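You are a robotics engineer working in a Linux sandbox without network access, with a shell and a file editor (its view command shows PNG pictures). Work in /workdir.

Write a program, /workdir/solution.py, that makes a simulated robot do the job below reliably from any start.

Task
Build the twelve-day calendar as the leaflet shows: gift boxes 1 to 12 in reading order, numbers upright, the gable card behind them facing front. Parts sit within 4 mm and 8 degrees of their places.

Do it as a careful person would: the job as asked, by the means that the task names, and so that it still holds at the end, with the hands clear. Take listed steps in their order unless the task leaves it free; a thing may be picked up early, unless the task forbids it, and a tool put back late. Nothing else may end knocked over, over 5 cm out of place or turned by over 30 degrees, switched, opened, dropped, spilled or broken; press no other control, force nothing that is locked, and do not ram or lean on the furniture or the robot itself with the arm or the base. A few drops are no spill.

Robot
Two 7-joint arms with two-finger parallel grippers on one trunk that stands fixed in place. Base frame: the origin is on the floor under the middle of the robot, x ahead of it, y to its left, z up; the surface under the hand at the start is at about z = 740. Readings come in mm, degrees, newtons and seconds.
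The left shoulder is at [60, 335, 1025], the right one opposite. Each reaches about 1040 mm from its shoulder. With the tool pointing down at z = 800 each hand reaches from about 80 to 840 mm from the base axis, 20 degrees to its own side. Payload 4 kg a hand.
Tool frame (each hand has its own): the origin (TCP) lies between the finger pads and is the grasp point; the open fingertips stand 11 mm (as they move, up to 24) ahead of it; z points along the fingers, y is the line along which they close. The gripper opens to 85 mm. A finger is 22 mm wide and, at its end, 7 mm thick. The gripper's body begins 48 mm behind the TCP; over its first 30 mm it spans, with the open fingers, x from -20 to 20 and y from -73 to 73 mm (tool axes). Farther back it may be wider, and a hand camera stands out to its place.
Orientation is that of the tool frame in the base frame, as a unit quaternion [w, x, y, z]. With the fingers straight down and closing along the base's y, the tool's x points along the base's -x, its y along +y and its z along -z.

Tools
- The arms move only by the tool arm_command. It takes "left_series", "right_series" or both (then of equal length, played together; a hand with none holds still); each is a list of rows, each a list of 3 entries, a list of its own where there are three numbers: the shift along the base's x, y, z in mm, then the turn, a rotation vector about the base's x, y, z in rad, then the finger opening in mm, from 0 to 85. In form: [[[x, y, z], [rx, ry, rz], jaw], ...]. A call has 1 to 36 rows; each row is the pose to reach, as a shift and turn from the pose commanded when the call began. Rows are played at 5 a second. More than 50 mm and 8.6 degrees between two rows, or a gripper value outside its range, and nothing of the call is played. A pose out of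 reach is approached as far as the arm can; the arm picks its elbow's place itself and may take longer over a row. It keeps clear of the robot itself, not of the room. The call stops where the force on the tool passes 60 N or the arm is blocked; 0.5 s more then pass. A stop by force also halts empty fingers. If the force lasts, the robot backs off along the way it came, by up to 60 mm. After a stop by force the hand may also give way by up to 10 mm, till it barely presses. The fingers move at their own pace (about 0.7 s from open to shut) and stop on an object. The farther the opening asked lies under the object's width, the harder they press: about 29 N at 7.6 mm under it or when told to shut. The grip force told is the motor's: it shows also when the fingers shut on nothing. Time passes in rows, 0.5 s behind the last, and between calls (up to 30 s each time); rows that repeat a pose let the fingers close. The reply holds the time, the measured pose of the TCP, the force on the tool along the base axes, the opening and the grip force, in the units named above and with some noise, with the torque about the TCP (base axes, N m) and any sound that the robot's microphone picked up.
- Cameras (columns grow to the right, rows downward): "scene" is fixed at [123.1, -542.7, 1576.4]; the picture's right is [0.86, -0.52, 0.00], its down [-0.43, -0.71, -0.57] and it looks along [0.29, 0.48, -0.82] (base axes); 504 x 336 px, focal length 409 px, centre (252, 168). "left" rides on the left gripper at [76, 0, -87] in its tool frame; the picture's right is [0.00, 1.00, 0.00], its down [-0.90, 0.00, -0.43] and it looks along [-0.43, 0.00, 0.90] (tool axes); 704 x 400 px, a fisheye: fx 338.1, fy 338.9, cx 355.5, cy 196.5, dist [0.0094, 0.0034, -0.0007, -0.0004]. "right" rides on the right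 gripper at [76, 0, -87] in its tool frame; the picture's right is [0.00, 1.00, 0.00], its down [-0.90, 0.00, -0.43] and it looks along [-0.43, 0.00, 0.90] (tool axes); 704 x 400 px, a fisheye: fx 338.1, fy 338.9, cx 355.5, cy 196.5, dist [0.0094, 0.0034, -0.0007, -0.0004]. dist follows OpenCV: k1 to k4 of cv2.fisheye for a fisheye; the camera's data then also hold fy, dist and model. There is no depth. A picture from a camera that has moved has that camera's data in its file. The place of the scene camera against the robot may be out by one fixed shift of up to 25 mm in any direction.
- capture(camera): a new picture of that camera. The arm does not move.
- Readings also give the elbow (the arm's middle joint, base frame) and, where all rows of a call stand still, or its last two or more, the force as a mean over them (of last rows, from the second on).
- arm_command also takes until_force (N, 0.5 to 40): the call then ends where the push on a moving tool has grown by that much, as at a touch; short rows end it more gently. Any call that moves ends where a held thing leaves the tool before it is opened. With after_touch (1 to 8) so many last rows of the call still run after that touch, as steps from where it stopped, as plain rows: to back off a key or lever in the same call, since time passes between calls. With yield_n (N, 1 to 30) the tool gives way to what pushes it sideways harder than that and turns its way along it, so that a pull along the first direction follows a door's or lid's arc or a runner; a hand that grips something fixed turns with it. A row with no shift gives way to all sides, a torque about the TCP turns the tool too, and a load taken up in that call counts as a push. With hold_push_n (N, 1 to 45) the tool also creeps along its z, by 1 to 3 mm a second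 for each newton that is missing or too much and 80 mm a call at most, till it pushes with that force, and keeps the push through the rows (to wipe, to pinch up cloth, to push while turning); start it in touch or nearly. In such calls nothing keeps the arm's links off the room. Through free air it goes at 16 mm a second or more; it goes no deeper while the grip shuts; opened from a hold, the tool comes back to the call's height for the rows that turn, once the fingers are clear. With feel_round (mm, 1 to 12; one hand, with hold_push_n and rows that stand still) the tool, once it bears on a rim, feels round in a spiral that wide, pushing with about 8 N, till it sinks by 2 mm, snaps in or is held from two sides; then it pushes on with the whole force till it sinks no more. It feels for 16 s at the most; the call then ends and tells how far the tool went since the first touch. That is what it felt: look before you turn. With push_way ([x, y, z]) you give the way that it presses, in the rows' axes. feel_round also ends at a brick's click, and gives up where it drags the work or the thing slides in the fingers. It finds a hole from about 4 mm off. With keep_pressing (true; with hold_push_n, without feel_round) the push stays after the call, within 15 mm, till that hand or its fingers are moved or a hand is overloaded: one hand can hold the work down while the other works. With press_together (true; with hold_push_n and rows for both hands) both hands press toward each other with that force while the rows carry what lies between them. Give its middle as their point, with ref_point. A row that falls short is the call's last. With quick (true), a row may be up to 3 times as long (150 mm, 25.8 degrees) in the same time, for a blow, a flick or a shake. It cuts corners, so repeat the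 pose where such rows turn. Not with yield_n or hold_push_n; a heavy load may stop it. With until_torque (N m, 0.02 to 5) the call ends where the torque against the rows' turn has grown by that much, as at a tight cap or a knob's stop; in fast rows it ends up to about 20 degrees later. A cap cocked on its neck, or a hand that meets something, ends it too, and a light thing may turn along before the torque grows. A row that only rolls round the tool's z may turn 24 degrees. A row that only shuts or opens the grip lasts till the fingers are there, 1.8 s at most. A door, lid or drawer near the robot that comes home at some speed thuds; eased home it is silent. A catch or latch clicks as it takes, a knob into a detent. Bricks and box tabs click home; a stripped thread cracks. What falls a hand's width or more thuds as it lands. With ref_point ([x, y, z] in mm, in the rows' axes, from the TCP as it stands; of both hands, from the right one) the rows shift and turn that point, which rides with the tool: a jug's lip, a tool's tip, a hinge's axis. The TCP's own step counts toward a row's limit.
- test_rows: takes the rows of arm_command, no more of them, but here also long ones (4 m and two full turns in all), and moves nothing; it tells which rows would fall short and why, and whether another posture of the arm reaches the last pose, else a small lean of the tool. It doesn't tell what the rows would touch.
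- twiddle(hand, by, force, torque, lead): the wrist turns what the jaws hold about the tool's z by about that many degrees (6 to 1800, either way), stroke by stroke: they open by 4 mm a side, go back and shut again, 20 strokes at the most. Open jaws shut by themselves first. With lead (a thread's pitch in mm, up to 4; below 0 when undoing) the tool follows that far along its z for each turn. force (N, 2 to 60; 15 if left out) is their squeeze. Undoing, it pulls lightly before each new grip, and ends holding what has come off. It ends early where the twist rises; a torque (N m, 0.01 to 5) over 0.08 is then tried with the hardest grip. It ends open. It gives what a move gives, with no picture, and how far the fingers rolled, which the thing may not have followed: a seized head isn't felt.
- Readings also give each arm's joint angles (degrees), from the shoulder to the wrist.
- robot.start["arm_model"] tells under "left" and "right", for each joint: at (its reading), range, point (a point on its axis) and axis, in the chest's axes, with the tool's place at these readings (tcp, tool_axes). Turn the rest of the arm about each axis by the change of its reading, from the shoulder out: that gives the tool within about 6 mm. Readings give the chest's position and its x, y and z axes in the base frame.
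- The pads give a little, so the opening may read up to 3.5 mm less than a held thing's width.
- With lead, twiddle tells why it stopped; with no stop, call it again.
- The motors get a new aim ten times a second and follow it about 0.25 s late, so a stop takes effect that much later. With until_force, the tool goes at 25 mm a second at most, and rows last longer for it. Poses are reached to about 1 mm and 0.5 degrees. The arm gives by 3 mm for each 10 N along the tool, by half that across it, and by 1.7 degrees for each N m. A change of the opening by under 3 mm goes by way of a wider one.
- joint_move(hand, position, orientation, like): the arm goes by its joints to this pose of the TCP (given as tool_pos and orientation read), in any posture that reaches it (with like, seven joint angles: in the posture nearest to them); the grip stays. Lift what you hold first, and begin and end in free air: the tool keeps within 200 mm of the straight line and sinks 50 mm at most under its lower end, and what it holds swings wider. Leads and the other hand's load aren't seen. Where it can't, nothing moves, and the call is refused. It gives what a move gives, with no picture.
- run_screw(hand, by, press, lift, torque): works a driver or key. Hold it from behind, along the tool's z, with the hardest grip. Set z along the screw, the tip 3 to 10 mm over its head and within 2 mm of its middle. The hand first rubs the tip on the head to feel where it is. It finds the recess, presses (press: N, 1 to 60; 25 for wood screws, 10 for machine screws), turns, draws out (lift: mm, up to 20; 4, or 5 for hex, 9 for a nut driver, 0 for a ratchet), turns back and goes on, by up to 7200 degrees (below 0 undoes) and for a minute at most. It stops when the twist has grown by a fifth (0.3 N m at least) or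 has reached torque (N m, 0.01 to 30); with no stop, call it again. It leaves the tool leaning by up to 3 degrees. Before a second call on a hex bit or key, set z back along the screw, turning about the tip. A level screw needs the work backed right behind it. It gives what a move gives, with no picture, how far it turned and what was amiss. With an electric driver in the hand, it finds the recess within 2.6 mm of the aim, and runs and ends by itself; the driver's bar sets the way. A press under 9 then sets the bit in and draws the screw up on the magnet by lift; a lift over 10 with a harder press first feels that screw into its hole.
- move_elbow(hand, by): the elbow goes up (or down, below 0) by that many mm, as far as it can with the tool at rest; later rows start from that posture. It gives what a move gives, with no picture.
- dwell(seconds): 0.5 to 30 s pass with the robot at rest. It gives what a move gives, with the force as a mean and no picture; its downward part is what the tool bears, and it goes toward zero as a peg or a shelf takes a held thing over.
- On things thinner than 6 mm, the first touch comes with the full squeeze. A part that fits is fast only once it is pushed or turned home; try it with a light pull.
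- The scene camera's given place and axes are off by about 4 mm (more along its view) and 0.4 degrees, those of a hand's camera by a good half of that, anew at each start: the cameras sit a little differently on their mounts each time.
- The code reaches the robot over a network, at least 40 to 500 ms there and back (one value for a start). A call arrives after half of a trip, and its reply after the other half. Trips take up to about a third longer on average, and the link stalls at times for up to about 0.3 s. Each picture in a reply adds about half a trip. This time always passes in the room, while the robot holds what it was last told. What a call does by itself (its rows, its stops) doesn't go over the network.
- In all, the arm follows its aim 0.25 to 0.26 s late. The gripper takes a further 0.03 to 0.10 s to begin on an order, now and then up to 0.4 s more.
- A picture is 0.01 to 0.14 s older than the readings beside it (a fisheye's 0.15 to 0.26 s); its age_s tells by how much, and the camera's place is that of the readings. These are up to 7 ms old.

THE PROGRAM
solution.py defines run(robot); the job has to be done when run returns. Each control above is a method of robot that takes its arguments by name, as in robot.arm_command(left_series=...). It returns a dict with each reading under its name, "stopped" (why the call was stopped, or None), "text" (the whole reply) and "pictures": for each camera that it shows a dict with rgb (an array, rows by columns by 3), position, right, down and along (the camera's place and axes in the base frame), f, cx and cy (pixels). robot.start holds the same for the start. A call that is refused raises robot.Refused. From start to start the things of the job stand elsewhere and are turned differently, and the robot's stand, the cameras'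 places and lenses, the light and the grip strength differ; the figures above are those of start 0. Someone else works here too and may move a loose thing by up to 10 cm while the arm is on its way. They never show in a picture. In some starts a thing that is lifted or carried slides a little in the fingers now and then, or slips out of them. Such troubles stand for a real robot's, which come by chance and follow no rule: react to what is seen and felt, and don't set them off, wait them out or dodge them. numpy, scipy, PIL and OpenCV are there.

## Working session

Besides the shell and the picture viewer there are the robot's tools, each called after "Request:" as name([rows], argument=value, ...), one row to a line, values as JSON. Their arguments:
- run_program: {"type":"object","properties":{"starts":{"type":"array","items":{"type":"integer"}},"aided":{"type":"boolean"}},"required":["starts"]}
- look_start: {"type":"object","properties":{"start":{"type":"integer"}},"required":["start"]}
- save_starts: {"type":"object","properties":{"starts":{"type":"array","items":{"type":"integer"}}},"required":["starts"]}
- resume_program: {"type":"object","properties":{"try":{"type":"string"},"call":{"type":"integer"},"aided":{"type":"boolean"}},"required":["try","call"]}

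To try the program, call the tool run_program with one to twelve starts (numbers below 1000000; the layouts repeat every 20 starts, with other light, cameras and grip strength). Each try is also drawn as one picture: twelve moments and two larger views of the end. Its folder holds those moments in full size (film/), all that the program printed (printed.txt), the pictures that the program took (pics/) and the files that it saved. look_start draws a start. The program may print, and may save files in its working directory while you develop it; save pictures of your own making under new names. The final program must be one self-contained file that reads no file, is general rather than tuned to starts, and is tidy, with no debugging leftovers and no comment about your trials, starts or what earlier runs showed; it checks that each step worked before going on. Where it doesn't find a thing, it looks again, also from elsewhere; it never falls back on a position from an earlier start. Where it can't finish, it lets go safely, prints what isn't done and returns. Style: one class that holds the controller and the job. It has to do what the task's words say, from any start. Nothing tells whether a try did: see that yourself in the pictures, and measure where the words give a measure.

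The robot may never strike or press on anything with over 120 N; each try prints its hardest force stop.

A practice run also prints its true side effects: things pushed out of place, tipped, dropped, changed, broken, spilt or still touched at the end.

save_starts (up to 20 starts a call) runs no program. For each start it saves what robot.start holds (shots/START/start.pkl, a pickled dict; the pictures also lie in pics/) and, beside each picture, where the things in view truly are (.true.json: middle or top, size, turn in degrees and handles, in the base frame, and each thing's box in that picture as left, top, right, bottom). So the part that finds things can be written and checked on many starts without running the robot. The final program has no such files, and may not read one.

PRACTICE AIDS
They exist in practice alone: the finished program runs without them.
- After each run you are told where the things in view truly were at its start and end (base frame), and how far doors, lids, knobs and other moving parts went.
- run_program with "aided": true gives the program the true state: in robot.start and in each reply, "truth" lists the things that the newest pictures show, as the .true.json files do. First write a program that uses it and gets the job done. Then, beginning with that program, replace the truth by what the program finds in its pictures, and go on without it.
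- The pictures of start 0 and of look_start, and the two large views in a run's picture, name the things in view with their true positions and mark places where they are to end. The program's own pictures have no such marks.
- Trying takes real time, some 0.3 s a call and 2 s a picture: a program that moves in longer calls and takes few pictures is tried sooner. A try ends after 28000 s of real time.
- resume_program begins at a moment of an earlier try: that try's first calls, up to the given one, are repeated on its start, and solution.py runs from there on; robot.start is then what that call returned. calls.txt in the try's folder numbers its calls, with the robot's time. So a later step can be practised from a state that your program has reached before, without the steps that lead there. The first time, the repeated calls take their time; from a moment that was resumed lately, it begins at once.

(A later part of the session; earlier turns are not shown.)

```bash
cd /workdir; cat src/c_move.py; cat src/g_main.py
```

```text
    # ------------------------------------------------------------------ motion

    @staticmethod
    def stretch(hand, where):
        """The distance from the shoulder to the wrist."""
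        return np.linalg.norm(placed(where, (0, 0, WRIST)) - SHOULDER[hand])

    @staticmethod
    def bearing(hand, point):
        """The yaw at which the wrist is in the middle of its range."""
        dx, dy = point[:2] - SHOULDER[hand][:2]
        return 180. + np.degrees(np.arctan2(dy, dx))

    def twist(self, hand, where):
        """How far the wrist is turned from the middle of its range."""
        return wrap(coords(where)[3] - self.bearing(hand, where[:3, 3]))

    def strain(self, hand, where, rise):
        """The cost of taking a hand to a pose from that far above it."""
        twist = abs(self.twist(hand, where))
        if self.stretch(hand, pose(z=rise) @ where) > ARM_REACH or twist > WRIST_TURN:
            return np.inf
        return max(twist - 110, 0) ** 2 / 100

    @staticmethod
    def within_reach(hand, where):
        """The pose, shifted level until the arm reaches it with its elbow ahead of the shoulder."""
        where = where.copy()
        for _ in range(200):
            wrist = placed(where, (0, 0, WRIST)) - SHOULDER[hand]
            cramped = np.linalg.norm(wrist - (0, 0, UPPER_ARM)) < FOREARM
            if not cramped and np.linalg.norm(wrist) <= ARM_REACH:
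                break
            where[:2, 3] += (2 if cramped else -2) * wrist[:2] / np.linalg.norm(wrist[:2])
        return where

    def hand_room(self, heights, where, opening):
        """How far a hand at a pose stays above the things on a height map, give or take a mm."""
        half, parts = opening / 2, [HAND_BODY]
        for back in range(0, 100, 8):
            xs = np.linspace(-1, 1, 7) * np.interp(back, (38, 50), (13, 22))
            outer = np.interp(back, (0, 20, 38, 50, 88), (*(half + np.array([8, 11, 24, 32])), 73))
            ys = np.linspace(half * (back < 45), outer, 3 + back // 8)
            parts.append(grid(xs, np.r_[ys, -ys], (back - self.tip(opening),)))
        return self.clearance(heights, placed(where, np.vstack(parts))).min() + 1

    def move(self, hand, *targets, jaw=None, step=40., touch=None, rest=1):
        """Takes a hand through some poses; False if a touch or a blockage ended the move."""
        if jaw is not None:
            self.jaw[hand] = float(jaw)
        path, last = [], self.aim[hand]
        for target in targets:
            a, b = coords(last), coords(target)
            for end, where in ((a, last), (b, target)):
                end[3] = self.bearing(hand, end) + self.twist(hand, where)
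            yaw, pitch, roll = np.abs(b - a)[3:]
            count = int(np.ceil(max(np.linalg.norm((b - a)[:3]) / step,
                                    np.hypot(yaw + roll, pitch) / 8, 1)))
            path += [pose(*(a + (b - a) * (k + 1) / count)) for k in range(count)]
            last = target
        path += [last] * rest
        for first in range(0, len(path), 36):
            base, part = self.aim[hand], path[first:first + 36]
            rows = [[(p[:3, 3] - base[:3, 3]).tolist(),
                     Rotation.from_matrix(p[:3, :3] @ base[:3, :3].T).as_rotvec().tolist(),
                     self.jaw[hand]] for p in part]
            guard = {'until_force': touch} if touch else {}
            self.state = self.robot.arm_command(**{hand + '_series': rows}, **guard)
            if self.load:
                self.last_held = self.hand_pose(self.load.hand)[:3, 3]
                if self.state[self.load.hand + '_grip_width'] < max(self.load.width - 7, 1):
                    self.load = None
            if self.state['stopped']:
                self.aim[hand] = self.hand_pose(hand)
                return False
            self.aim[hand] = part[-1]
        error = offset(last, self.hand_pose(hand))
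        arrived = np.linalg.norm(error[:3]) < 8 and np.linalg.norm(error[3:]) < 4
        self.aim[hand] = last @ pose(*(error / 2 if arrived else error))
        return arrived

    def spiral(self, hand, goal, held, top, bottom, radius, touch=8):
        """Lowers a held part on a narrow spiral, which lets it find an opening.

        Gives the height over its goal at which it came to rest.
        """
        path = [pose(radius * np.cos(k * np.pi / 3), radius * np.sin(k * np.pi / 3), z)
                for k, z in enumerate(np.arange(top, bottom, -.5))] + [pose(z=bottom)]
        grip = np.linalg.inv(held)
        self.move(hand, *(goal @ p @ grip for p in path), step=8, touch=touch, rest=3)
        return offset(goal, self.hand_pose(hand) @ held)[2]

    def lower(self, hand, goal, held, bottom, touch):
        """Lowers a held part straight until it touches; gives its height over its goal."""
        self.move(hand, goal @ pose(z=bottom) @ np.linalg.inv(held), step=3.5, touch=touch)
        return offset(goal, self.hand_pose(hand) @ held)[2]

    def press(self, hand, top, force=9):
        """Presses shut fingertips on a top at a pose; gives how far above it they came to rest."""
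        def cost(option):
            where = top @ pose(0, 0, 0, *option) @ pose(0, 3.5, self.tip(0))
            return (2 * abs(option[1]) + min(self.strain(hand, where, 30), 1000)
                    + abs(self.twist(hand, where) - self.twist(hand, self.aim[hand])) / 20)

        turn, lean = min(product((45, 135, 225, 315), (0, 10, -10, 20, -20)), key=cost)
        tips = np.linalg.inv(pose(0, 0, 9 * np.sin(np.radians(abs(lean))), turn, lean)
                             @ pose(0, 3.5, self.tip(0)))
        above = top @ pose(z=32) @ np.linalg.inv(tips)
        self.travel(hand, above, self.aim[hand][2, 3], jaw=0)
        height = self.lower(hand, top, tips, -5, force)
        self.move(hand, above, rest=0)
        return height

    def set_jaw(self, hand, opening):
        """Opens or shuts the fingers where they are; gives the width that they then have."""
        self.jaw[hand] = float(opening)
        self.state = self.robot.arm_command(
            **{hand + '_series': [[[0., 0., 0.], [0., 0., 0.], self.jaw[hand]]] * 3})
        return self.state[hand + '_grip_width']

    def release(self, hand, opening, rise):
        self.set_jaw(hand, opening)
        self.load = None
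        self.move(hand, pose(z=rise) @ self.aim[hand], step=15, rest=0)

    def grasp(self, hand, source, grip, width, corners):
        """Shuts the fingers on a part and makes it the load; False if they find no such width."""
        if not max(width - 4.5, 1) < self.set_jaw(hand, max(width - 13, 0)) < width + 2.5:
            return False
        here = self.hand_pose(hand)
        miss = offset(source @ grip, here) * [1, 0, 1, 0, 1, 0]
        self.load = SimpleNamespace(hand=hand, home=here, held=np.linalg.inv(grip @ pose(*miss)),
                                    width=width, corners=corners)
        return True

    @staticmethod
    def approach(where):
        """The pose from which open fingers slide down over a part to a grip."""
        closing = where[:3, 1]
        return pose(*(28 * (np.eye(3)[2] - closing[2] * closing))) @ where

    def take(self, hand, source, grip, width, opening, corners):
        """Grips a part and lifts it a little; False if the fingers miss it."""
        self.use(hand)
        at = source @ grip
        above = self.approach(at)
        if self.travel(hand, above, 915, jaw=opening) and self.move(hand, above):
            self.move(hand, at, step=5, touch=4)
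            deep_enough = offset(at, self.hand_pose(hand))[2] < 6
            if deep_enough and self.grasp(hand, source, grip, width, corners):
                self.move(hand, pose(z=22) @ self.aim[hand], step=8, rest=0)
                return True
            self.set_jaw(hand, opening)
            self.move(hand, above)
        self.misses.append(at[:3, 3])
        return False

    def put_down(self):
        """Sets whatever is held down at its home: where it came from, unless it got another."""
        load = self.load
        if load:
            raised = self.within_reach(load.hand, pose(z=40) @ self.aim[load.hand])
            self.move(load.hand, raised, step=5)
            if not self.travel(load.hand, pose(z=30) @ load.home, 930):
                self.park(load.hand)
                self.travel(load.hand, pose(z=30) @ load.home, 930)
        if self.load:
            self.move(load.hand, pose(z=-5) @ load.home, step=3.5, touch=5)
            self.release(load.hand, min(load.width + 12, 85), 40)

    def hand_over(self, meeting, grip, width):
        """Holds the load out at a pose for the other hand to grip; True if that hand has it."""
        load = self.load
        giver, taker = load.hand, OTHER[load.hand]
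        self.travel(giver, meeting @ np.linalg.inv(load.held), 930)
        where = self.hand_pose(giver) @ load.held
        at = where @ grip
        taken = (self.load and self.travel(taker, at @ pose(z=60), 1000, jaw=width + 18)
                 and self.move(taker, at @ pose(z=25)) and self.move(taker, at, step=5, touch=4)
                 and self.load and self.grasp(taker, where, grip, width, load.corners))
        self.active = giver if taken else taker
        self.set_jaw(self.active, min(load.width + 14, 85) if taken else width + 18)
        self.move(self.active, self.aim[self.active] @ pose(z=60), step=10)
        self.use(taker if taken else giver)
        if not taken:
            self.put_down()
        return bool(self.load)

    @staticmethod
    def at_height(where, z):
        where = where.copy()
        where[2, 3] = z
        return where

    def travel(self, hand, target, height=CRUISE, jaw=None):
        """Goes up to a height, across, and down to the target; backs off if it is stopped."""
        here = self.aim[hand]
        up, over = (self.within_reach(hand, self.at_height(p, max(height, p[2, 3])))
                    for p in (here, target))
        if here[2, 3] < height - 1 and not self.move(hand, up, rest=0):
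            return False
        if self.move(hand, *[over] * int(target[2, 3] < height - 1), target, jaw=jaw):
            return True
        self.move(hand, self.within_reach(hand, pose(z=15) @ self.aim[hand]))
        return False

    def use(self, hand):
        """Makes room for one hand, or for none, by parking the one in use."""
        if self.active not in (None, hand):
            self.park(self.active)
        self.active = hand

    def park(self, hand):
        self.travel(hand, pose(430, SHOULDER[hand][1], 1030, 180), 960)
        self.take_posture(hand)

    def take_posture(self, hand):
        """Folds an arm back by its joints, with the elbow up and the wrist in mid range."""
        with suppress(self.robot.Refused):
            self.state = self.robot.joint_move(hand=hand, position=PARK[hand],
                                               orientation=[0, 1, 0, 0], like=PARK_JOINTS)
            self.aim[hand] = self.hand_pose(hand)

    def viewpoint(self, hand, point, distance, yaw, pitch, slant):
        """The hand's pose that puts its camera that far above a point, seen at a slant."""
        back = placed(pose(yaw=yaw), (-distance * np.tan(np.radians(slant)), 0, distance))
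        return self.within_reach(hand, pose(*(point + back), yaw, pitch) @ pose(*-CAMERA))

    def look(self, hand, point, distance, yaw=180., pitch=8., slant=12., jaw=85):
        self.use(hand)
        self.travel(hand, self.viewpoint(hand, point, distance, yaw, pitch, slant), jaw=jaw)
        return self.shoot(hand)

    def glances(self, hand, point, jaw=62):
        """Pictures of a point: from where the hand is, then from around it, past any glare."""
        yield self.shoot(hand)
        above = pose(*point[:2], max(CRUISE + 20, point[2] + 110), coords(self.aim[hand])[3])
        for shift in ((70, 0), (10, 75), (10, -75)):
            self.travel(hand, self.within_reach(hand, above @ pose(*shift)), jaw=jaw)
            yield self.shoot(hand)

    def sweep(self, near):
        """Pictures of the whole table, one after another, beginning near a point."""
        points = grid((380, 580), (-420, -200, 20, 240, 420), (MAT_Z,))
        for point in sorted(points, key=lambda p: np.linalg.norm(p - near)):
            yield self.look('left' if point[1] > 0 else 'right', point, 340)

    def circle(self, point, distance, heights):
        """Slanted pictures of a point from four sides."""
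        hand = 'left' if point[1] > 0 else 'right'
        point = np.r_[point[:2], MAT_Z + 28]
        views = []
        for turn in (-135, -45, 45, 135):
            for slant in (33, 20, 5):
                angles = self.bearing(hand, point) + turn, -6, slant
                lower = self.viewpoint(hand, point, distance - 10, *angles)
                if self.hand_room(heights, lower, 85) > 0:
                    views.append(self.look(hand, point, distance, *angles))
                    break
        self.park(hand)
        return views

    # ------------------------------------------------------------------ the job

    def inspect(self):
        """Looks the finished calendar over from its front; gives what is not seen to be right."""
        unseen, card_seen = set(BOX_COLOUR), False
        hand = self.active
        for dx, dy, distance in ((0, -20, 250), (-110, -70, 220), (110, -70, 220), (0, -120, 190),
                                 (60, 50, 220)):
            front, bearing = coords(self.frame)[3] + 90, self.bearing(hand, self.frame[:3, 3])
            yaw = min((front, front + 90, front - 90),
                      key=lambda yaw: max(abs(wrap(yaw - bearing)), 140))
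            point = placed(self.frame, (dx, dy, FLOOR + BOX_HEIGHT))
            view = self.look(hand, point, distance, yaw, 10, 8)
            card = self.frame @ CARD_PLACE
            where, share = self.fit_outline([view], card, [CARD_GABLE], (3, 1, 3, 1, FIXED, FIXED),
                                            (6, 3))
            card_seen |= share > .5 and np.abs(offset(card, where)[:4]).max() < 4
            unseen = {n for n in unseen if not self.count_seated(view, n)}
            if card_seen and not unseen:
                break
            self.track_frame(view)
        return [f'box {n}' for n in sorted(unseen)] + [NAMES['card']] * (not card_seen)

    def work_through(self, stage):
        """Runs the steps of a stage and strikes them off; one that fails is tried again last."""
        for name in 2 * list(stage):
            try:
                if name in stage:
                    stage[name]()
                    del stage[name]
            except (RuntimeError, self.robot.Refused) as trouble:
                print(f'Trouble: {trouble}.')
                self.put_down()
        return not stage

    def build(self):
        stages = [
            {'survey of the kit': self.survey},
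            {'back long divider': partial(self.set_divider, 3, 1, 2),
             'front long divider': partial(self.set_divider, 4, 1, 1)},
            {f'short divider {n}': partial(self.set_divider, 3 - n, 0, n) for n in (1, 2, 3)},
            {f'box {n}': partial(self.set_box, n) for n in BOX_COLOUR},
            {NAMES['card']: partial(self.set_plate, CARD, CARD_PLACE)},
        ]
        if all(self.work_through(stage) for stage in stages):
            doubts = self.inspect()
            print('Not seen in place: ' + ', '.join(doubts) if doubts else 'The calendar is built.')
        else:
            print('Not done: ' + ', '.join(name for stage in stages for name in stage))
        self.use(None)


def run(robot):
    Calendar(robot).build()
```

```bash
cd /workdir; sed -n 1,300p src/d_job.py
```

```text
    # ------------------------------------------------------------------ survey

    def find_frame(self, views):
        """Finds the frame anew by its rim or the boxes in it; False if the views hide it."""
        guesses = [self.spot_frame(views)]
        for box in self.spot_boxes(views[0], MAT_Z + FLOOR + BOX_HEIGHT) if self.seated else ():
            number = max(box.scores, key=box.scores.get)
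            if number in self.seated:
                guesses.append(box.where @ np.linalg.inv(self.cell(number)))
        frame, share = max((self.fit_outline(views, guess, [FRAME], ON_TABLE, (16, 8, 5))
                            for guess in guesses if guess is not None),
                           key=lambda fit: fit[1], default=(None, 0))
        if share < .25:
            return False
        if self.frame is not None and abs(offset(self.frame, frame)[3]) > 90:
            frame = frame @ pose(yaw=180)
        self.shift_frame(frame)
        return True

    def shift_frame(self, frame):
        for number in self.seated:
            self.boxes[number] = frame @ np.linalg.inv(self.frame) @ self.boxes[number]
        self.frame = frame

    def search_frame(self):
        near = np.array([550, 0, MAT_Z]) if self.frame is None else self.frame[:3, 3]
        if not any(self.find_frame([view]) for view in self.sweep(near)):
            raise RuntimeError('the frame is not to be found')

    def frame_edges(self, view, axis):
        """The top edges of the frame and its dividers that lie across one of its axes."""
        counts, middle = (4, 3), np.array([0, GRID_Y, RIM])
        across, along = np.eye(3)[axis], np.eye(3)[1 - axis]
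        inner, outer = [], []
        for side in (-1, 1):
            run = np.outer((-1, 1), np.cross((0, 0, 1), side * across))
            for k, j in product(range(counts[axis]), range(counts[1 - axis])):
                if (axis, k + (side > 0)) in self.walls:
                    cell = ((k - (counts[axis] - 1) / 2) * across
                            + (j - (counts[1 - axis] - 1) / 2) * along)
                    inner.append(middle + PITCH * cell + side * across * CELL / 2 + run * 20)
            half = np.array([FRAME_X, FRAME_Y, 0])
            if side * offset(self.frame, view.eye)[axis] < half[axis]:
                outer.append((0, 0, RIM) + half * (side * across - run))
        return [SimpleNamespace(edges=np.array(edges), material=material)
                for edges, material in ((inner, 'pale'), (outer, 'blue'))]

    def track_labels(self, view):
        """Follows small shifts of the frame by the boxes in it; False if too few are seen."""
        to_frame = np.linalg.inv(self.frame)
        labels = [SimpleNamespace(edges=placed(to_frame @ self.boxes[n], LABEL[n].edges),
                                  material=LABEL[n].material) for n in self.seated]
        if len(labels) < 3:
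            return False
        frame, share = self.fit_outline([view], self.frame, labels, NEARLY_STILL, (9, 5, 3))
        seen = share > .4 and self.support([view], frame, labels)[0] > 60
        if seen:
            self.shift_frame(frame)
        return seen

    def track_frame(self, view):
        """Follows small shifts of the frame in a close picture; False if it is not seen there."""
        by_labels = self.track_labels(view)
        for number in self.seated:
            self.hide(view, placed(self.boxes[number], BOX_ABOVE_RIM), 1)
        edges = [self.frame_edges(view, axis) for axis in (0, 1)]
        frame, _ = self.fit_outline([view], self.frame, sum(edges, []), NEARLY_STILL,
                                    (4, 2) if by_labels else (9, 5, 2))
        shift = offset(self.frame, frame)
        agree, seen = np.array([self.support([view], frame, shapes) for shapes in edges]).T
        if agree.sum() < 40 or ((seen > 30) & (agree < .4 * seen)).any():
            return by_labels
        shift[:2] *= agree > 12
        self.shift_frame(self.frame @ pose(*(shift / 3 if by_labels else shift)))
        return True

    def overlook_frame(self, hand):
        """Finds the frame anew from higher up, with whatever is in the hand."""
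        for dx, dy in ((0, 0), (0, 120), (0, -120), (-120, 0)):
            view = self.look(hand, self.frame[:3, 3] + [dx, dy, 0], 340, jaw=None)
            if self.load:
                self.hide(view, placed(view.tool @ self.load.held, self.load.corners))
            if self.find_frame([view]):
                self.track_frame(view)
                return
        raise RuntimeError('the frame is not to be found')

    def frame_in_place(self, hand, view):
        """Updates the frame from a close picture; False if the hand has to follow it."""
        before = self.frame
        if self.track_frame(view):
            return apart(before, self.frame) < 8
        self.overlook_frame(hand)
        return False

    def calibrate(self, hand):
        """Looks at the frame from three sides, to learn the camera's seat and the frame's pose."""
        for _ in range(3):
            middle = placed(self.frame, (0, 0, RIM))
            bearing = self.bearing(hand, middle)
            views = [self.look(hand, middle, distance, bearing + turn, pitch, 12 - pitch)
                     for turn, distance, pitch in ((-95, 200, -5), (0, 215, 10), (95, 200, -5))]
            self.frame, _ = self.fit_outline(views, self.frame, [FRAME], ON_TABLE, (24, 12))
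            if self.fit_mounts(views, hand):
                self.frame = self.face_front(views, self.frame)
                return views
            if not self.find_frame(views[-1:]):
                self.search_frame()
        raise RuntimeError('the frame could not be measured')

    def survey(self):
        """Finds the frame, the rack and the boxes."""
        for hand in HANDS:
            self.take_posture(hand)
        views = []
        for hand, y in (('left', 220), ('right', -200)):
            self.move(hand, pose(600, y, 1130, 180, 5) @ pose(*-CAMERA))
            views.append(self.shoot(hand))
        self.active = 'left'
        if not self.find_frame(views):
            self.search_frame()
        views += self.calibrate('right')
        views.append(self.look('right', placed(self.frame, (0, 0, 0)) + [-110, -150, 0], 320))
        views += self.calibrate('left')
        for view in views:
            view.eye = view.given @ pose(*self.mount[view.hand])
        self.update_boxes(views[:2] + views[5:6])
        if not self.find_rack(views[:2]):
            self.search_rack()
        corners = [placed(self.frame, FRAME.corners), placed(self.rack, block(RACK_X, 130, 0)),
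                   *(placed(where, BOX_CORNERS) for where in self.boxes.values())]
        self.work_area = cv2.convexHull(np.vstack(corners)[:, :2].astype(np.float32))

    # ------------------------------------------------------------------ dividers and card

    @staticmethod
    def rack_place(slot):
        return pose(0, (slot - 2.5) * RACK_PITCH)

    def find_rack(self, views):
        """Finds the rack in some views and makes sure of it by a look at the card's red face."""
        rack = self.spot_rack(views, self.racked)
        if rack is None:
            return False
        yaw = min(coords(rack)[3] + np.array([0, 180]), key=lambda yaw: abs(wrap(yaw - 200)))
        view = self.look('left', rack[:3, 3], 290, yaw, 15, 0)
        closer = self.spot_rack([view], self.racked)
        cards = [(rack if closer is None else closer) @ pose(yaw=yaw) @ self.rack_place(slot)
                 for yaw in (0, 180) for slot in (CARD - 1, CARD, CARD + 1)]
        card, share = max((self.fit_outline([view], card, [CARD_FACE], ON_TABLE, (14, 8, 4))
                           for card in cards), key=lambda fit: fit[1])
        if share > .35:
            self.rack = card @ np.linalg.inv(self.rack_place(CARD))
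        return share > .35

    def search_rack(self):
        near = (self.frame if self.rack is None else self.rack)[:3, 3]
        if not any(self.find_rack([view]) for view in self.sweep(near)):
            raise RuntimeError('the rack is not to be found')

    def measure_racked(self, slot):
        """The pose of a part in the rack from a close look; None if it is not there."""
        kind = RACK_ORDER[slot]
        expected = self.rack @ self.rack_place(slot)
        yaw = coords(self.rack)[3] - 90
        if kind == 'card':
            view = self.look('left', placed(expected, (0, -75, 0)), 270, yaw, 15, 0)
            where, share = self.fit_outline([view], expected, [CARD_FACE], ON_TABLE)
        else:
            view = self.look('left', placed(expected, (0, 0, 15)), 235, yaw, 0, 17)
            where, share = self.fit_outline([view], expected, [PLATE[kind]], ON_TABLE)
        if share < .35:
            return None
        if slot in self.racked:
            self.rack = where @ np.linalg.inv(self.rack_place(slot))
        return where

    def meets_card(self, where):
        """Whether the gripper or its camera at this pose would meet the card in the rack."""
        x, y, z = placed(np.linalg.inv(where) @ self.rack @ self.rack_place(CARD), CARD_TOP).T
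        knuckles = (np.abs(x) < 26) & (np.abs(y) < 76) & (z > 25)
        camera = (np.abs(x + 30) < 78) & (np.abs(y) < 48) & (z > 60)
        return CARD in self.racked and (knuckles | camera).any()

    def plate_options(self, hand, slot, source, place, alongs, depth):
        """Ways to pinch a part and set it in as (cost, grip, place as turned), best first."""
        kind = RACK_ORDER[slot]
        top = PLATE_OUTLINE[kind][-1][1]
        flips = (0,) if kind == 'card' else (0, 180)
        options = []
        for along, side, flip, lean in product(alongs, (0, 180), flips, (0, 10, -10, 20, -20)):
            grip = pose(yaw=side) @ pose(-along, 0, top - depth, 0, lean) @ pose(z=self.tip(0))
            goal = self.frame @ place @ pose(yaw=flip)
            ends = (source @ pose(z=25) @ grip, goal @ pose(z=RIM + 10) @ grip)
            cost = abs(lean) + sum(3 * max(self.stretch(hand, p) - ARM_REACH + 12, 0)
                                   + max(abs(self.twist(hand, p)) - 110, 0) ** 2 / 50 for p in ends)
            cost += abs(self.twist(hand, ends[0]) - self.twist(hand, ends[1])) / 60 + abs(along) / 5
            cost += 40 * (slot != CARD and self.meets_card(goal @ grip))
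            options.append((cost, grip, place @ pose(yaw=flip)))
        return sorted(options, key=lambda option: option[0])

    def pick_plate(self, slot, place):
        """Takes a part from the rack or from where it fell; gives its place as turned, or None."""
        kind = RACK_ORDER[slot]
        along, depth = (68, 12) if slot == CARD - 1 else (PINCH_ALONG[kind][0], PINCH_DEPTH[kind])
        for _ in range(3 if slot in self.racked else 1):
            source = self.measure_racked(slot)
            if source is not None:
                _, grip, turned = self.plate_options('left', slot, source, place, [along], depth)[0]
                if self.take('left', source, grip, 3, 20, PLATE[kind].corners):
                    self.racked.discard(slot)
                    return turned
            elif slot in self.racked:
                self.search_rack()
        if slot in self.racked:
            self.racked.discard(slot)
            self.last_held = (self.rack @ self.rack_place(slot))[:3, 3]
        return self.recover_plate(slot, place)

    def aim_plate(self, hand, kind, held, place):
        """Brings a held part over its slot; gives its pose in the hand as seen there."""
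        hover = pose(z=DEPTH + (30 if kind == 'card' else 20))
        lowest = placed(held, PLATE[kind].corners)[:, 2].min()
        height = MAT_Z + (70 if kind == 'card' else 130) - lowest
        for _ in range(5):
            target = self.frame @ place @ hover @ np.linalg.inv(held)
            near = apart(target, self.aim[hand]) < 15
            arrived = self.load and self.travel(hand, target, 0 if near else height)
            if not self.load:
                return None
            if not arrived:
                continue
            view = self.shoot(hand)
            where, share = self.fit_outline([view], view.tool @ held, [PLATE[kind]],
                                            (3, 1, FIXED, .3, FIXED, FIXED), (10, 5, 3))
            if share > .5:
                held = np.linalg.inv(view.tool) @ where
            self.hide(view, placed(where, PLATE[kind].corners))
            if self.frame_in_place(hand, view):
                return held
        raise RuntimeError(f'the {NAMES[kind]} could not be brought over its slot')

    def level_plate(self, hand, kind, held, place):
        """Sets a held part on the level tops beside its slot, which rights it in the fingers."""
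        rest = self.frame @ place @ pose(0, -22, BOX_HEIGHT if kind == 'card' else DEPTH)
        above = rest @ pose(z=20) @ np.linalg.inv(held)
        self.move(hand, self.at_height(self.aim[hand], above[2, 3]), above, step=10)
        height = np.clip(self.lower(hand, rest, held, -8, 14), -6, 10)
        self.move(hand, above, step=10)
        return held @ pose(z=-height)

    def put_plate(self, hand, kind, held, place):
        """Lowers a held part into its slot and lets go; False if it left the fingers on the way."""
        for radius in (2, 2.5, 3, 3.5, 3.5):
            held = self.aim_plate(hand, kind, held, place)
            if held is None:
                return False
            goal = self.frame @ place
            height = self.spiral(hand, goal, held, DEPTH + 6, DEPTH - 8, radius)
            hangs = abs(np.dot(self.state[hand + '_torque'], goal[:3, 1])) > .16
            if not self.load:
                break
            if height < DEPTH - 5.5 and not hangs:
                height = self.lower(hand, goal, held, -5, 10)
                if height > 6:
                    self.spiral(hand, goal, held, height, -3, 1, touch=14)
                break
            held = self.level_plate(hand, kind, held, place)
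        else:
            raise RuntimeError(f'the {NAMES[kind]} does not go into its slot')
        self.release(hand, 16, 45)
        return True

    def seat_plate(self, hand, kind, place):
        """Presses a part home; True if its top is then felt at the right height."""
        half, shoulder = PLATE_OUTLINE[kind][2]
        top = pose(z=PLATE_OUTLINE[kind][-1][1])
        for force in (9, 14, 20):
            height = self.press(hand, self.frame @ place @ top, force)
            if abs(height) < 2.5:
                return True
            self.overlook_frame(hand)
            for side in (-1, 1) if height > 0 and kind != 'card' else ():
                self.press(hand, self.frame @ place @ pose(side * (half - 14), 0, shoulder), force)
        return False

    def set_plate(self, slot, place):
        kind = RACK_ORDER[slot]
        for _ in range(6):
            turned = self.pick_plate(slot, place)
            if (self.load and self.put_plate(self.active, kind, self.load.held, turned)
                    and self.seat_plate(self.active, kind, place)):
                return
        raise RuntimeError(f'the {NAMES[kind]} could not be set in')

    @staticmethod
    def divider_place(axis, line):
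        """A line of the grid; the lines are counted along one of the frame's axes."""
        if axis == 0:
            return pose((line - 2) * PITCH, GRID_Y, FLOOR, 90)
```

```bash
cd /workdir; sed -n 301,560p src/d_job.py
```

```text
        return pose(0, GRID_Y + (line - 1.5) * PITCH, FLOOR)

    def set_divider(self, slot, axis, line):
        self.set_plate(slot, self.divider_place(axis, line))
        self.walls.add((axis, line))

    # ------------------------------------------------------------------ boxes

    @staticmethod
    def cell(number):
        """Where a box's lid belongs in the frame."""
        row, column = divmod(number - 1, 4)
        return pose((column - 1.5) * PITCH, GRID_Y + (1 - row) * PITCH, FLOOR + BOX_HEIGHT)

    def update_boxes(self, views):
        """Takes over the loose boxes that some views show; gives their numbers."""
        found = self.name_boxes(views)
        self.boxes = {n: where for n, where in self.boxes.items()
                      if n in self.seated or all(apart(where, new) > 35 for new in found.values())}
        self.boxes.update(found)
        return set(found)

    def search_box(self, number):
        """Finds a box again; it counts as fallen unless two views show it standing on the mat."""
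        near = self.boxes.pop(number, self.frame)[:3, 3]
        if any(number in self.update_boxes([view]) for view in self.sweep(near)):
            first = self.boxes.pop(number)
            near = first[:3, 3]
            if not self.over(self.frame, near, FRAME_X + 15, FRAME_Y + 15):
                found = self.update_boxes([self.look(self.active, near, 200, 180, -6, 30)])
                if number in found and apart(first, self.boxes[number]) < 4:
                    return
        self.boxes.pop(number, None)
        self.recover_box(number, near)

    def see_box_at(self, view, number, goal):
        """The pose of a box if a picture shows it at its goal, within the allowance; else None."""
        where, share = self.fit_outline([view], goal, [LABEL[number]], ON_TABLE, (8, 4, 2))
        match, shades = self.read_lid(view, where, number)
        error = offset(goal, where)
        if (share > .6 and match > .5 and self.colour_match(shades, number) > .3
                and np.abs(error[:2]).max() < 3.5 and abs(error[3]) < 6):
            return where
        return None

    def count_seated(self, view, number):
        """Counts a box as seated if a picture shows it in its cell; tells whether it does."""
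        where = self.see_box_at(view, number, self.frame @ self.cell(number))
        if where is not None:
            self.boxes[number] = where
            self.seated.add(number)
        return where is not None

    def obstacles(self, number):
        """Points on the level outlines of the things that fingers round a box could meet."""
        def ring(half_x, half_y):
            return np.vstack([grid(np.linspace(-half_x, half_x, int(half_x)), (-half_y, half_y)),
                              grid((-half_x, half_x), np.linspace(-half_y, half_y, int(half_y)))])

        points = [placed(where, ring(BOX / 2, BOX / 2))
                  for n, where in self.boxes.items() if n != number and n not in self.seated]
        return np.vstack([*points, placed(self.frame, ring(FRAME_X, FRAME_Y)),
                          placed(self.rack, ring(RACK_X + 2, RACK_Y)),
                          placed(self.rack @ self.rack_place(CARD), ring(80, 3))])

    def finger_room(self, number, where):
        """The free gaps beside a box on the two sides where a hand at this pose has its fingers."""
        points = placed(np.linalg.inv(where), self.obstacles(number))
        ys = points[np.abs(points[:, 0]) < 14, 1]
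        return np.array([np.min(y[y > 0], initial=99.) for y in (ys, -ys)]) - BOX / 2

    def has_neighbour(self, number, grip):
        """Whether a seated box stands under a finger when this one is set in with that grip."""
        beside = [self.cell(number) @ pose(*(side * PITCH * grip[:3, 1])) for side in (-1, 1)]
        return any(apart(self.cell(n), where) < 20 for n in self.seated for where in beside)

    def box_options(self, number, source, goal, final):
        """Ways to take a box from one pose to another as (cost, hand, grip), best first."""
        options = []
        for hand, turn, lean in product(HANDS, (0, 90, 180, 270), (0, 14, -14)):
            grip = pose(0, 0, -BOX_GRIP, turn, lean) @ pose(z=self.tip(BOX))
            a, b = source @ grip, goal @ grip
            cost = self.strain(hand, a, BOX_HOVER) + self.strain(hand, b, BOX_HOVER) + 2 * abs(lean)
            if cost == np.inf or self.meets_card(a) or self.meets_card(b):
                continue
            room = self.finger_room(number, source @ pose(yaw=turn)).min()
            if room > 9.5:
                cost += abs(self.twist(hand, a) - self.twist(hand, b)) / 30 + 3 * max(20 - room, 0)
                cost += 15 * (hand != self.active)
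                cost += 8 * (final and self.has_neighbour(number, grip))
                options.append((cost, hand, grip))
        return sorted(options, key=lambda option: option[0])

    @staticmethod
    def over(base, point, half_x, half_y):
        return (np.abs(placed(np.linalg.inv(base), point)[:2]) < (half_x, half_y)).all()

    def free_spots(self, number):
        """Poses on the mat where a box would stand with room for the fingers."""
        obstacles = self.obstacles(number)
        for point in grid(range(250, 800, 20), range(-450, 450, 20), (MAT_Z + BOX_HEIGHT,)):
            if (cv2.pointPolygonTest(self.work_area, tuple(point[:2]), True) >= 20
                    and np.linalg.norm(obstacles[:, :2] - point[:2], axis=1).min() >= 42
                    and not self.over(self.frame, point, FRAME_X, FRAME_Y)
                    and not self.over(self.rack, point, 80, RACK_Y)):
                yield from (pose(*point, coords(self.frame)[3] + yaw) for yaw in range(0, 360, 90))

    def stopover(self, number):
        """A free spot where a box can be put down and taken on to its cell, or None."""
        source, goal = self.boxes[number], self.frame @ self.cell(number)
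        best = (np.inf, None)
        for spot in self.free_spots(number):
            there = self.box_options(number, source, spot, False)
            onward = there and self.box_options(number, spot, goal, True)
            if onward:
                cost = there[0][0] + onward[0][0] + apart(spot, source) / 50
                best = min(best, (cost, spot), key=lambda option: option[0])
        return best[1]

    def pick_box(self, number, hand, grip):
        """Grips a box; gives its pose in the hand, or None if it has to be planned for anew."""
        self.use(hand)
        expected = self.boxes[number]
        if not self.travel(hand, expected @ pose(z=BOX_HOVER) @ grip, jaw=62):
            self.park(hand)
            return None
        views = self.glances(hand, expected[:3, 3])
        if not any(number in self.update_boxes([view]) for view in views):
            self.search_box(number)
            return None
        source = self.boxes[number]
        room = self.finger_room(number, source @ pose(yaw=coords(grip)[3]))
        if apart(expected, source) > 15 or abs(offset(expected, source)[3]) > 15 or room.min() < 9:
            return None
        play = np.clip((room - 7.5) / 2, 1, 7)
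        at = source @ grip @ pose(y=(play[0] - play[1]) / 2)
        if (self.travel(hand, pose(z=19) @ at, self.aim[hand][2, 3], jaw=BOX + play.sum())
                and self.move(hand, at, step=5, touch=4)
                and self.grasp(hand, source, grip, BOX, BOX_CORNERS)):
            return self.load.held
        self.release(hand, BOX + play.sum(), BOX_HOVER)
        return None

    def see_held_box(self, view, number, held):
        """A held box's pose in the hand, from its squeezed label and its near lower edge."""
        turn = pose(yaw=90 * round(coords(np.linalg.inv(held))[3] / 90))
        squeeze = [1, np.clip(self.state[view.hand + '_grip_width'] / BOX, .96, 1), 1]
        lid = SimpleNamespace(edges=placed(turn.T, LABEL[number].edges) * squeeze,
                              material=LABEL[number].material)
        for slide in (0, -6, -12):
            where, _ = self.fit_outline([view], view.tool @ pose(z=slide) @ held @ turn, [lid],
                                        (3, 1, 4, .4, FIXED, FIXED), (10, 5, 3))
            where, share = self.fit_outline([view], where, [lid, BOX_FOOT],
                                            (2, 1, 2, .4, .3, FIXED), (4, 2))
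            if share > .7:
                return np.linalg.inv(view.tool) @ where @ turn.T
        return held

    def carry_height(self, hand, target, held):
        """The height of the hand at which a held box passes over everything on its way."""
        card = placed(self.rack @ self.rack_place(CARD), CARD_TOP)
        way = np.linspace(self.aim[hand][:2, 3], target[:2, 3], 30)
        past_card = np.linalg.norm(way[:, None] - card[:, :2], axis=2).min() < 60
        top = card[:, 2].max() if past_card else MAT_Z + FLOOR + BOX_HEIGHT
        return top + BOX_HOVER - held[2, 3]

    def aim_box(self, number, hand, held, spot):
        """Brings a held box over its cell or a spot; gives its pose in the hand as seen there."""
        for _ in range(5):
            goal = self.frame @ self.cell(number) if spot is None else spot
            target = goal @ pose(z=BOX_HOVER) @ np.linalg.inv(held)
            arrived = self.load and self.travel(hand, target, self.carry_height(hand, target, held))
            if not self.load:
                return None
            if not arrived:
                continue
            view = self.shoot(hand)
            held = self.see_held_box(view, number, held)
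            self.hide(view, placed(view.tool @ held, BOX_CORNERS))
            if spot is not None or self.frame_in_place(hand, view):
                return held
        raise RuntimeError(f'box {number} could not be brought over its place')

    def enter_cell(self, number, hand, held, radius):
        """Lowers a held box as deep into its cell as the fingers may go; False if it catches."""
        goal, grip = self.frame @ self.cell(number), np.linalg.inv(held)
        self.move(hand, goal @ pose(z=BOX_HEIGHT + 4) @ grip, rest=0)
        if self.spiral(hand, goal, held, DEPTH + 3, DEPTH - 6, radius, touch=7) > DEPTH - 3.5:
            return False
        bottom = -2.
        if self.has_neighbour(number, grip):
            bottom = 2.5 - placed(grip, grid((-11, 11), (0,), (-self.tip(BOX),)))[:, 2].min()
        return self.lower(hand, goal, held, bottom, 4) < max(bottom + 3, 18)

    def put_box(self, number, hand, held, spot):
        """Sets a held box into its cell, or onto a spot; False if it has to be picked anew."""
        for radius in (1.2, 2.2, 3):
            held = self.aim_box(number, hand, held, spot)
            if held is None:
                return False
            if spot is None:
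                placed_well = self.enter_cell(number, hand, held, radius)
            else:
                placed_well = self.lower(hand, spot, held, -2, 4) < 5
            if placed_well or not self.load:
                self.release(hand, 52, 20)
                return True
            self.move(hand, pose(z=30) @ self.aim[hand], step=10)
        self.put_down()
        return False

    def confirm_box(self, number, hand, grip):
        """Looks whether a box that was let go sits in its cell."""
        goal = self.frame @ self.cell(number)
        self.move(hand, goal @ pose(z=BOX_HOVER) @ grip, jaw=62)
        for view in self.glances(hand, goal[:3, 3]):
            bare = copy.deepcopy(view)
            self.hide(bare, placed(goal, BOX_ABOVE_RIM), 3)
            self.track_frame(bare)
            if self.count_seated(view, number):
                return True
        return False

    def set_box(self, number):
        """Brings a box into its cell, by way of a free spot where no single grip reaches."""
        for _ in range(10):
            if number not in self.boxes:
                self.search_box(number)
            if number in self.seated:
                return
            source, goal, spot = self.boxes[number], self.frame @ self.cell(number), None
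            options = self.box_options(number, source, goal, True)
            if not options:
                spot = self.stopover(number)
                if spot is None:
                    break
                options = self.box_options(number, source, spot, False)
            _, hand, grip = options[0]
            held = self.pick_box(number, hand, grip)
            if held is None:
                continue
            if not self.put_box(number, hand, held, spot):
                self.boxes[number] = self.hand_pose(hand)
            elif spot is not None:
                self.boxes[number] = spot
                continue
            elif self.confirm_box(number, hand, grip):
                return
            self.search_box(number)
        raise RuntimeError(f'box {number} could not be set in')
```

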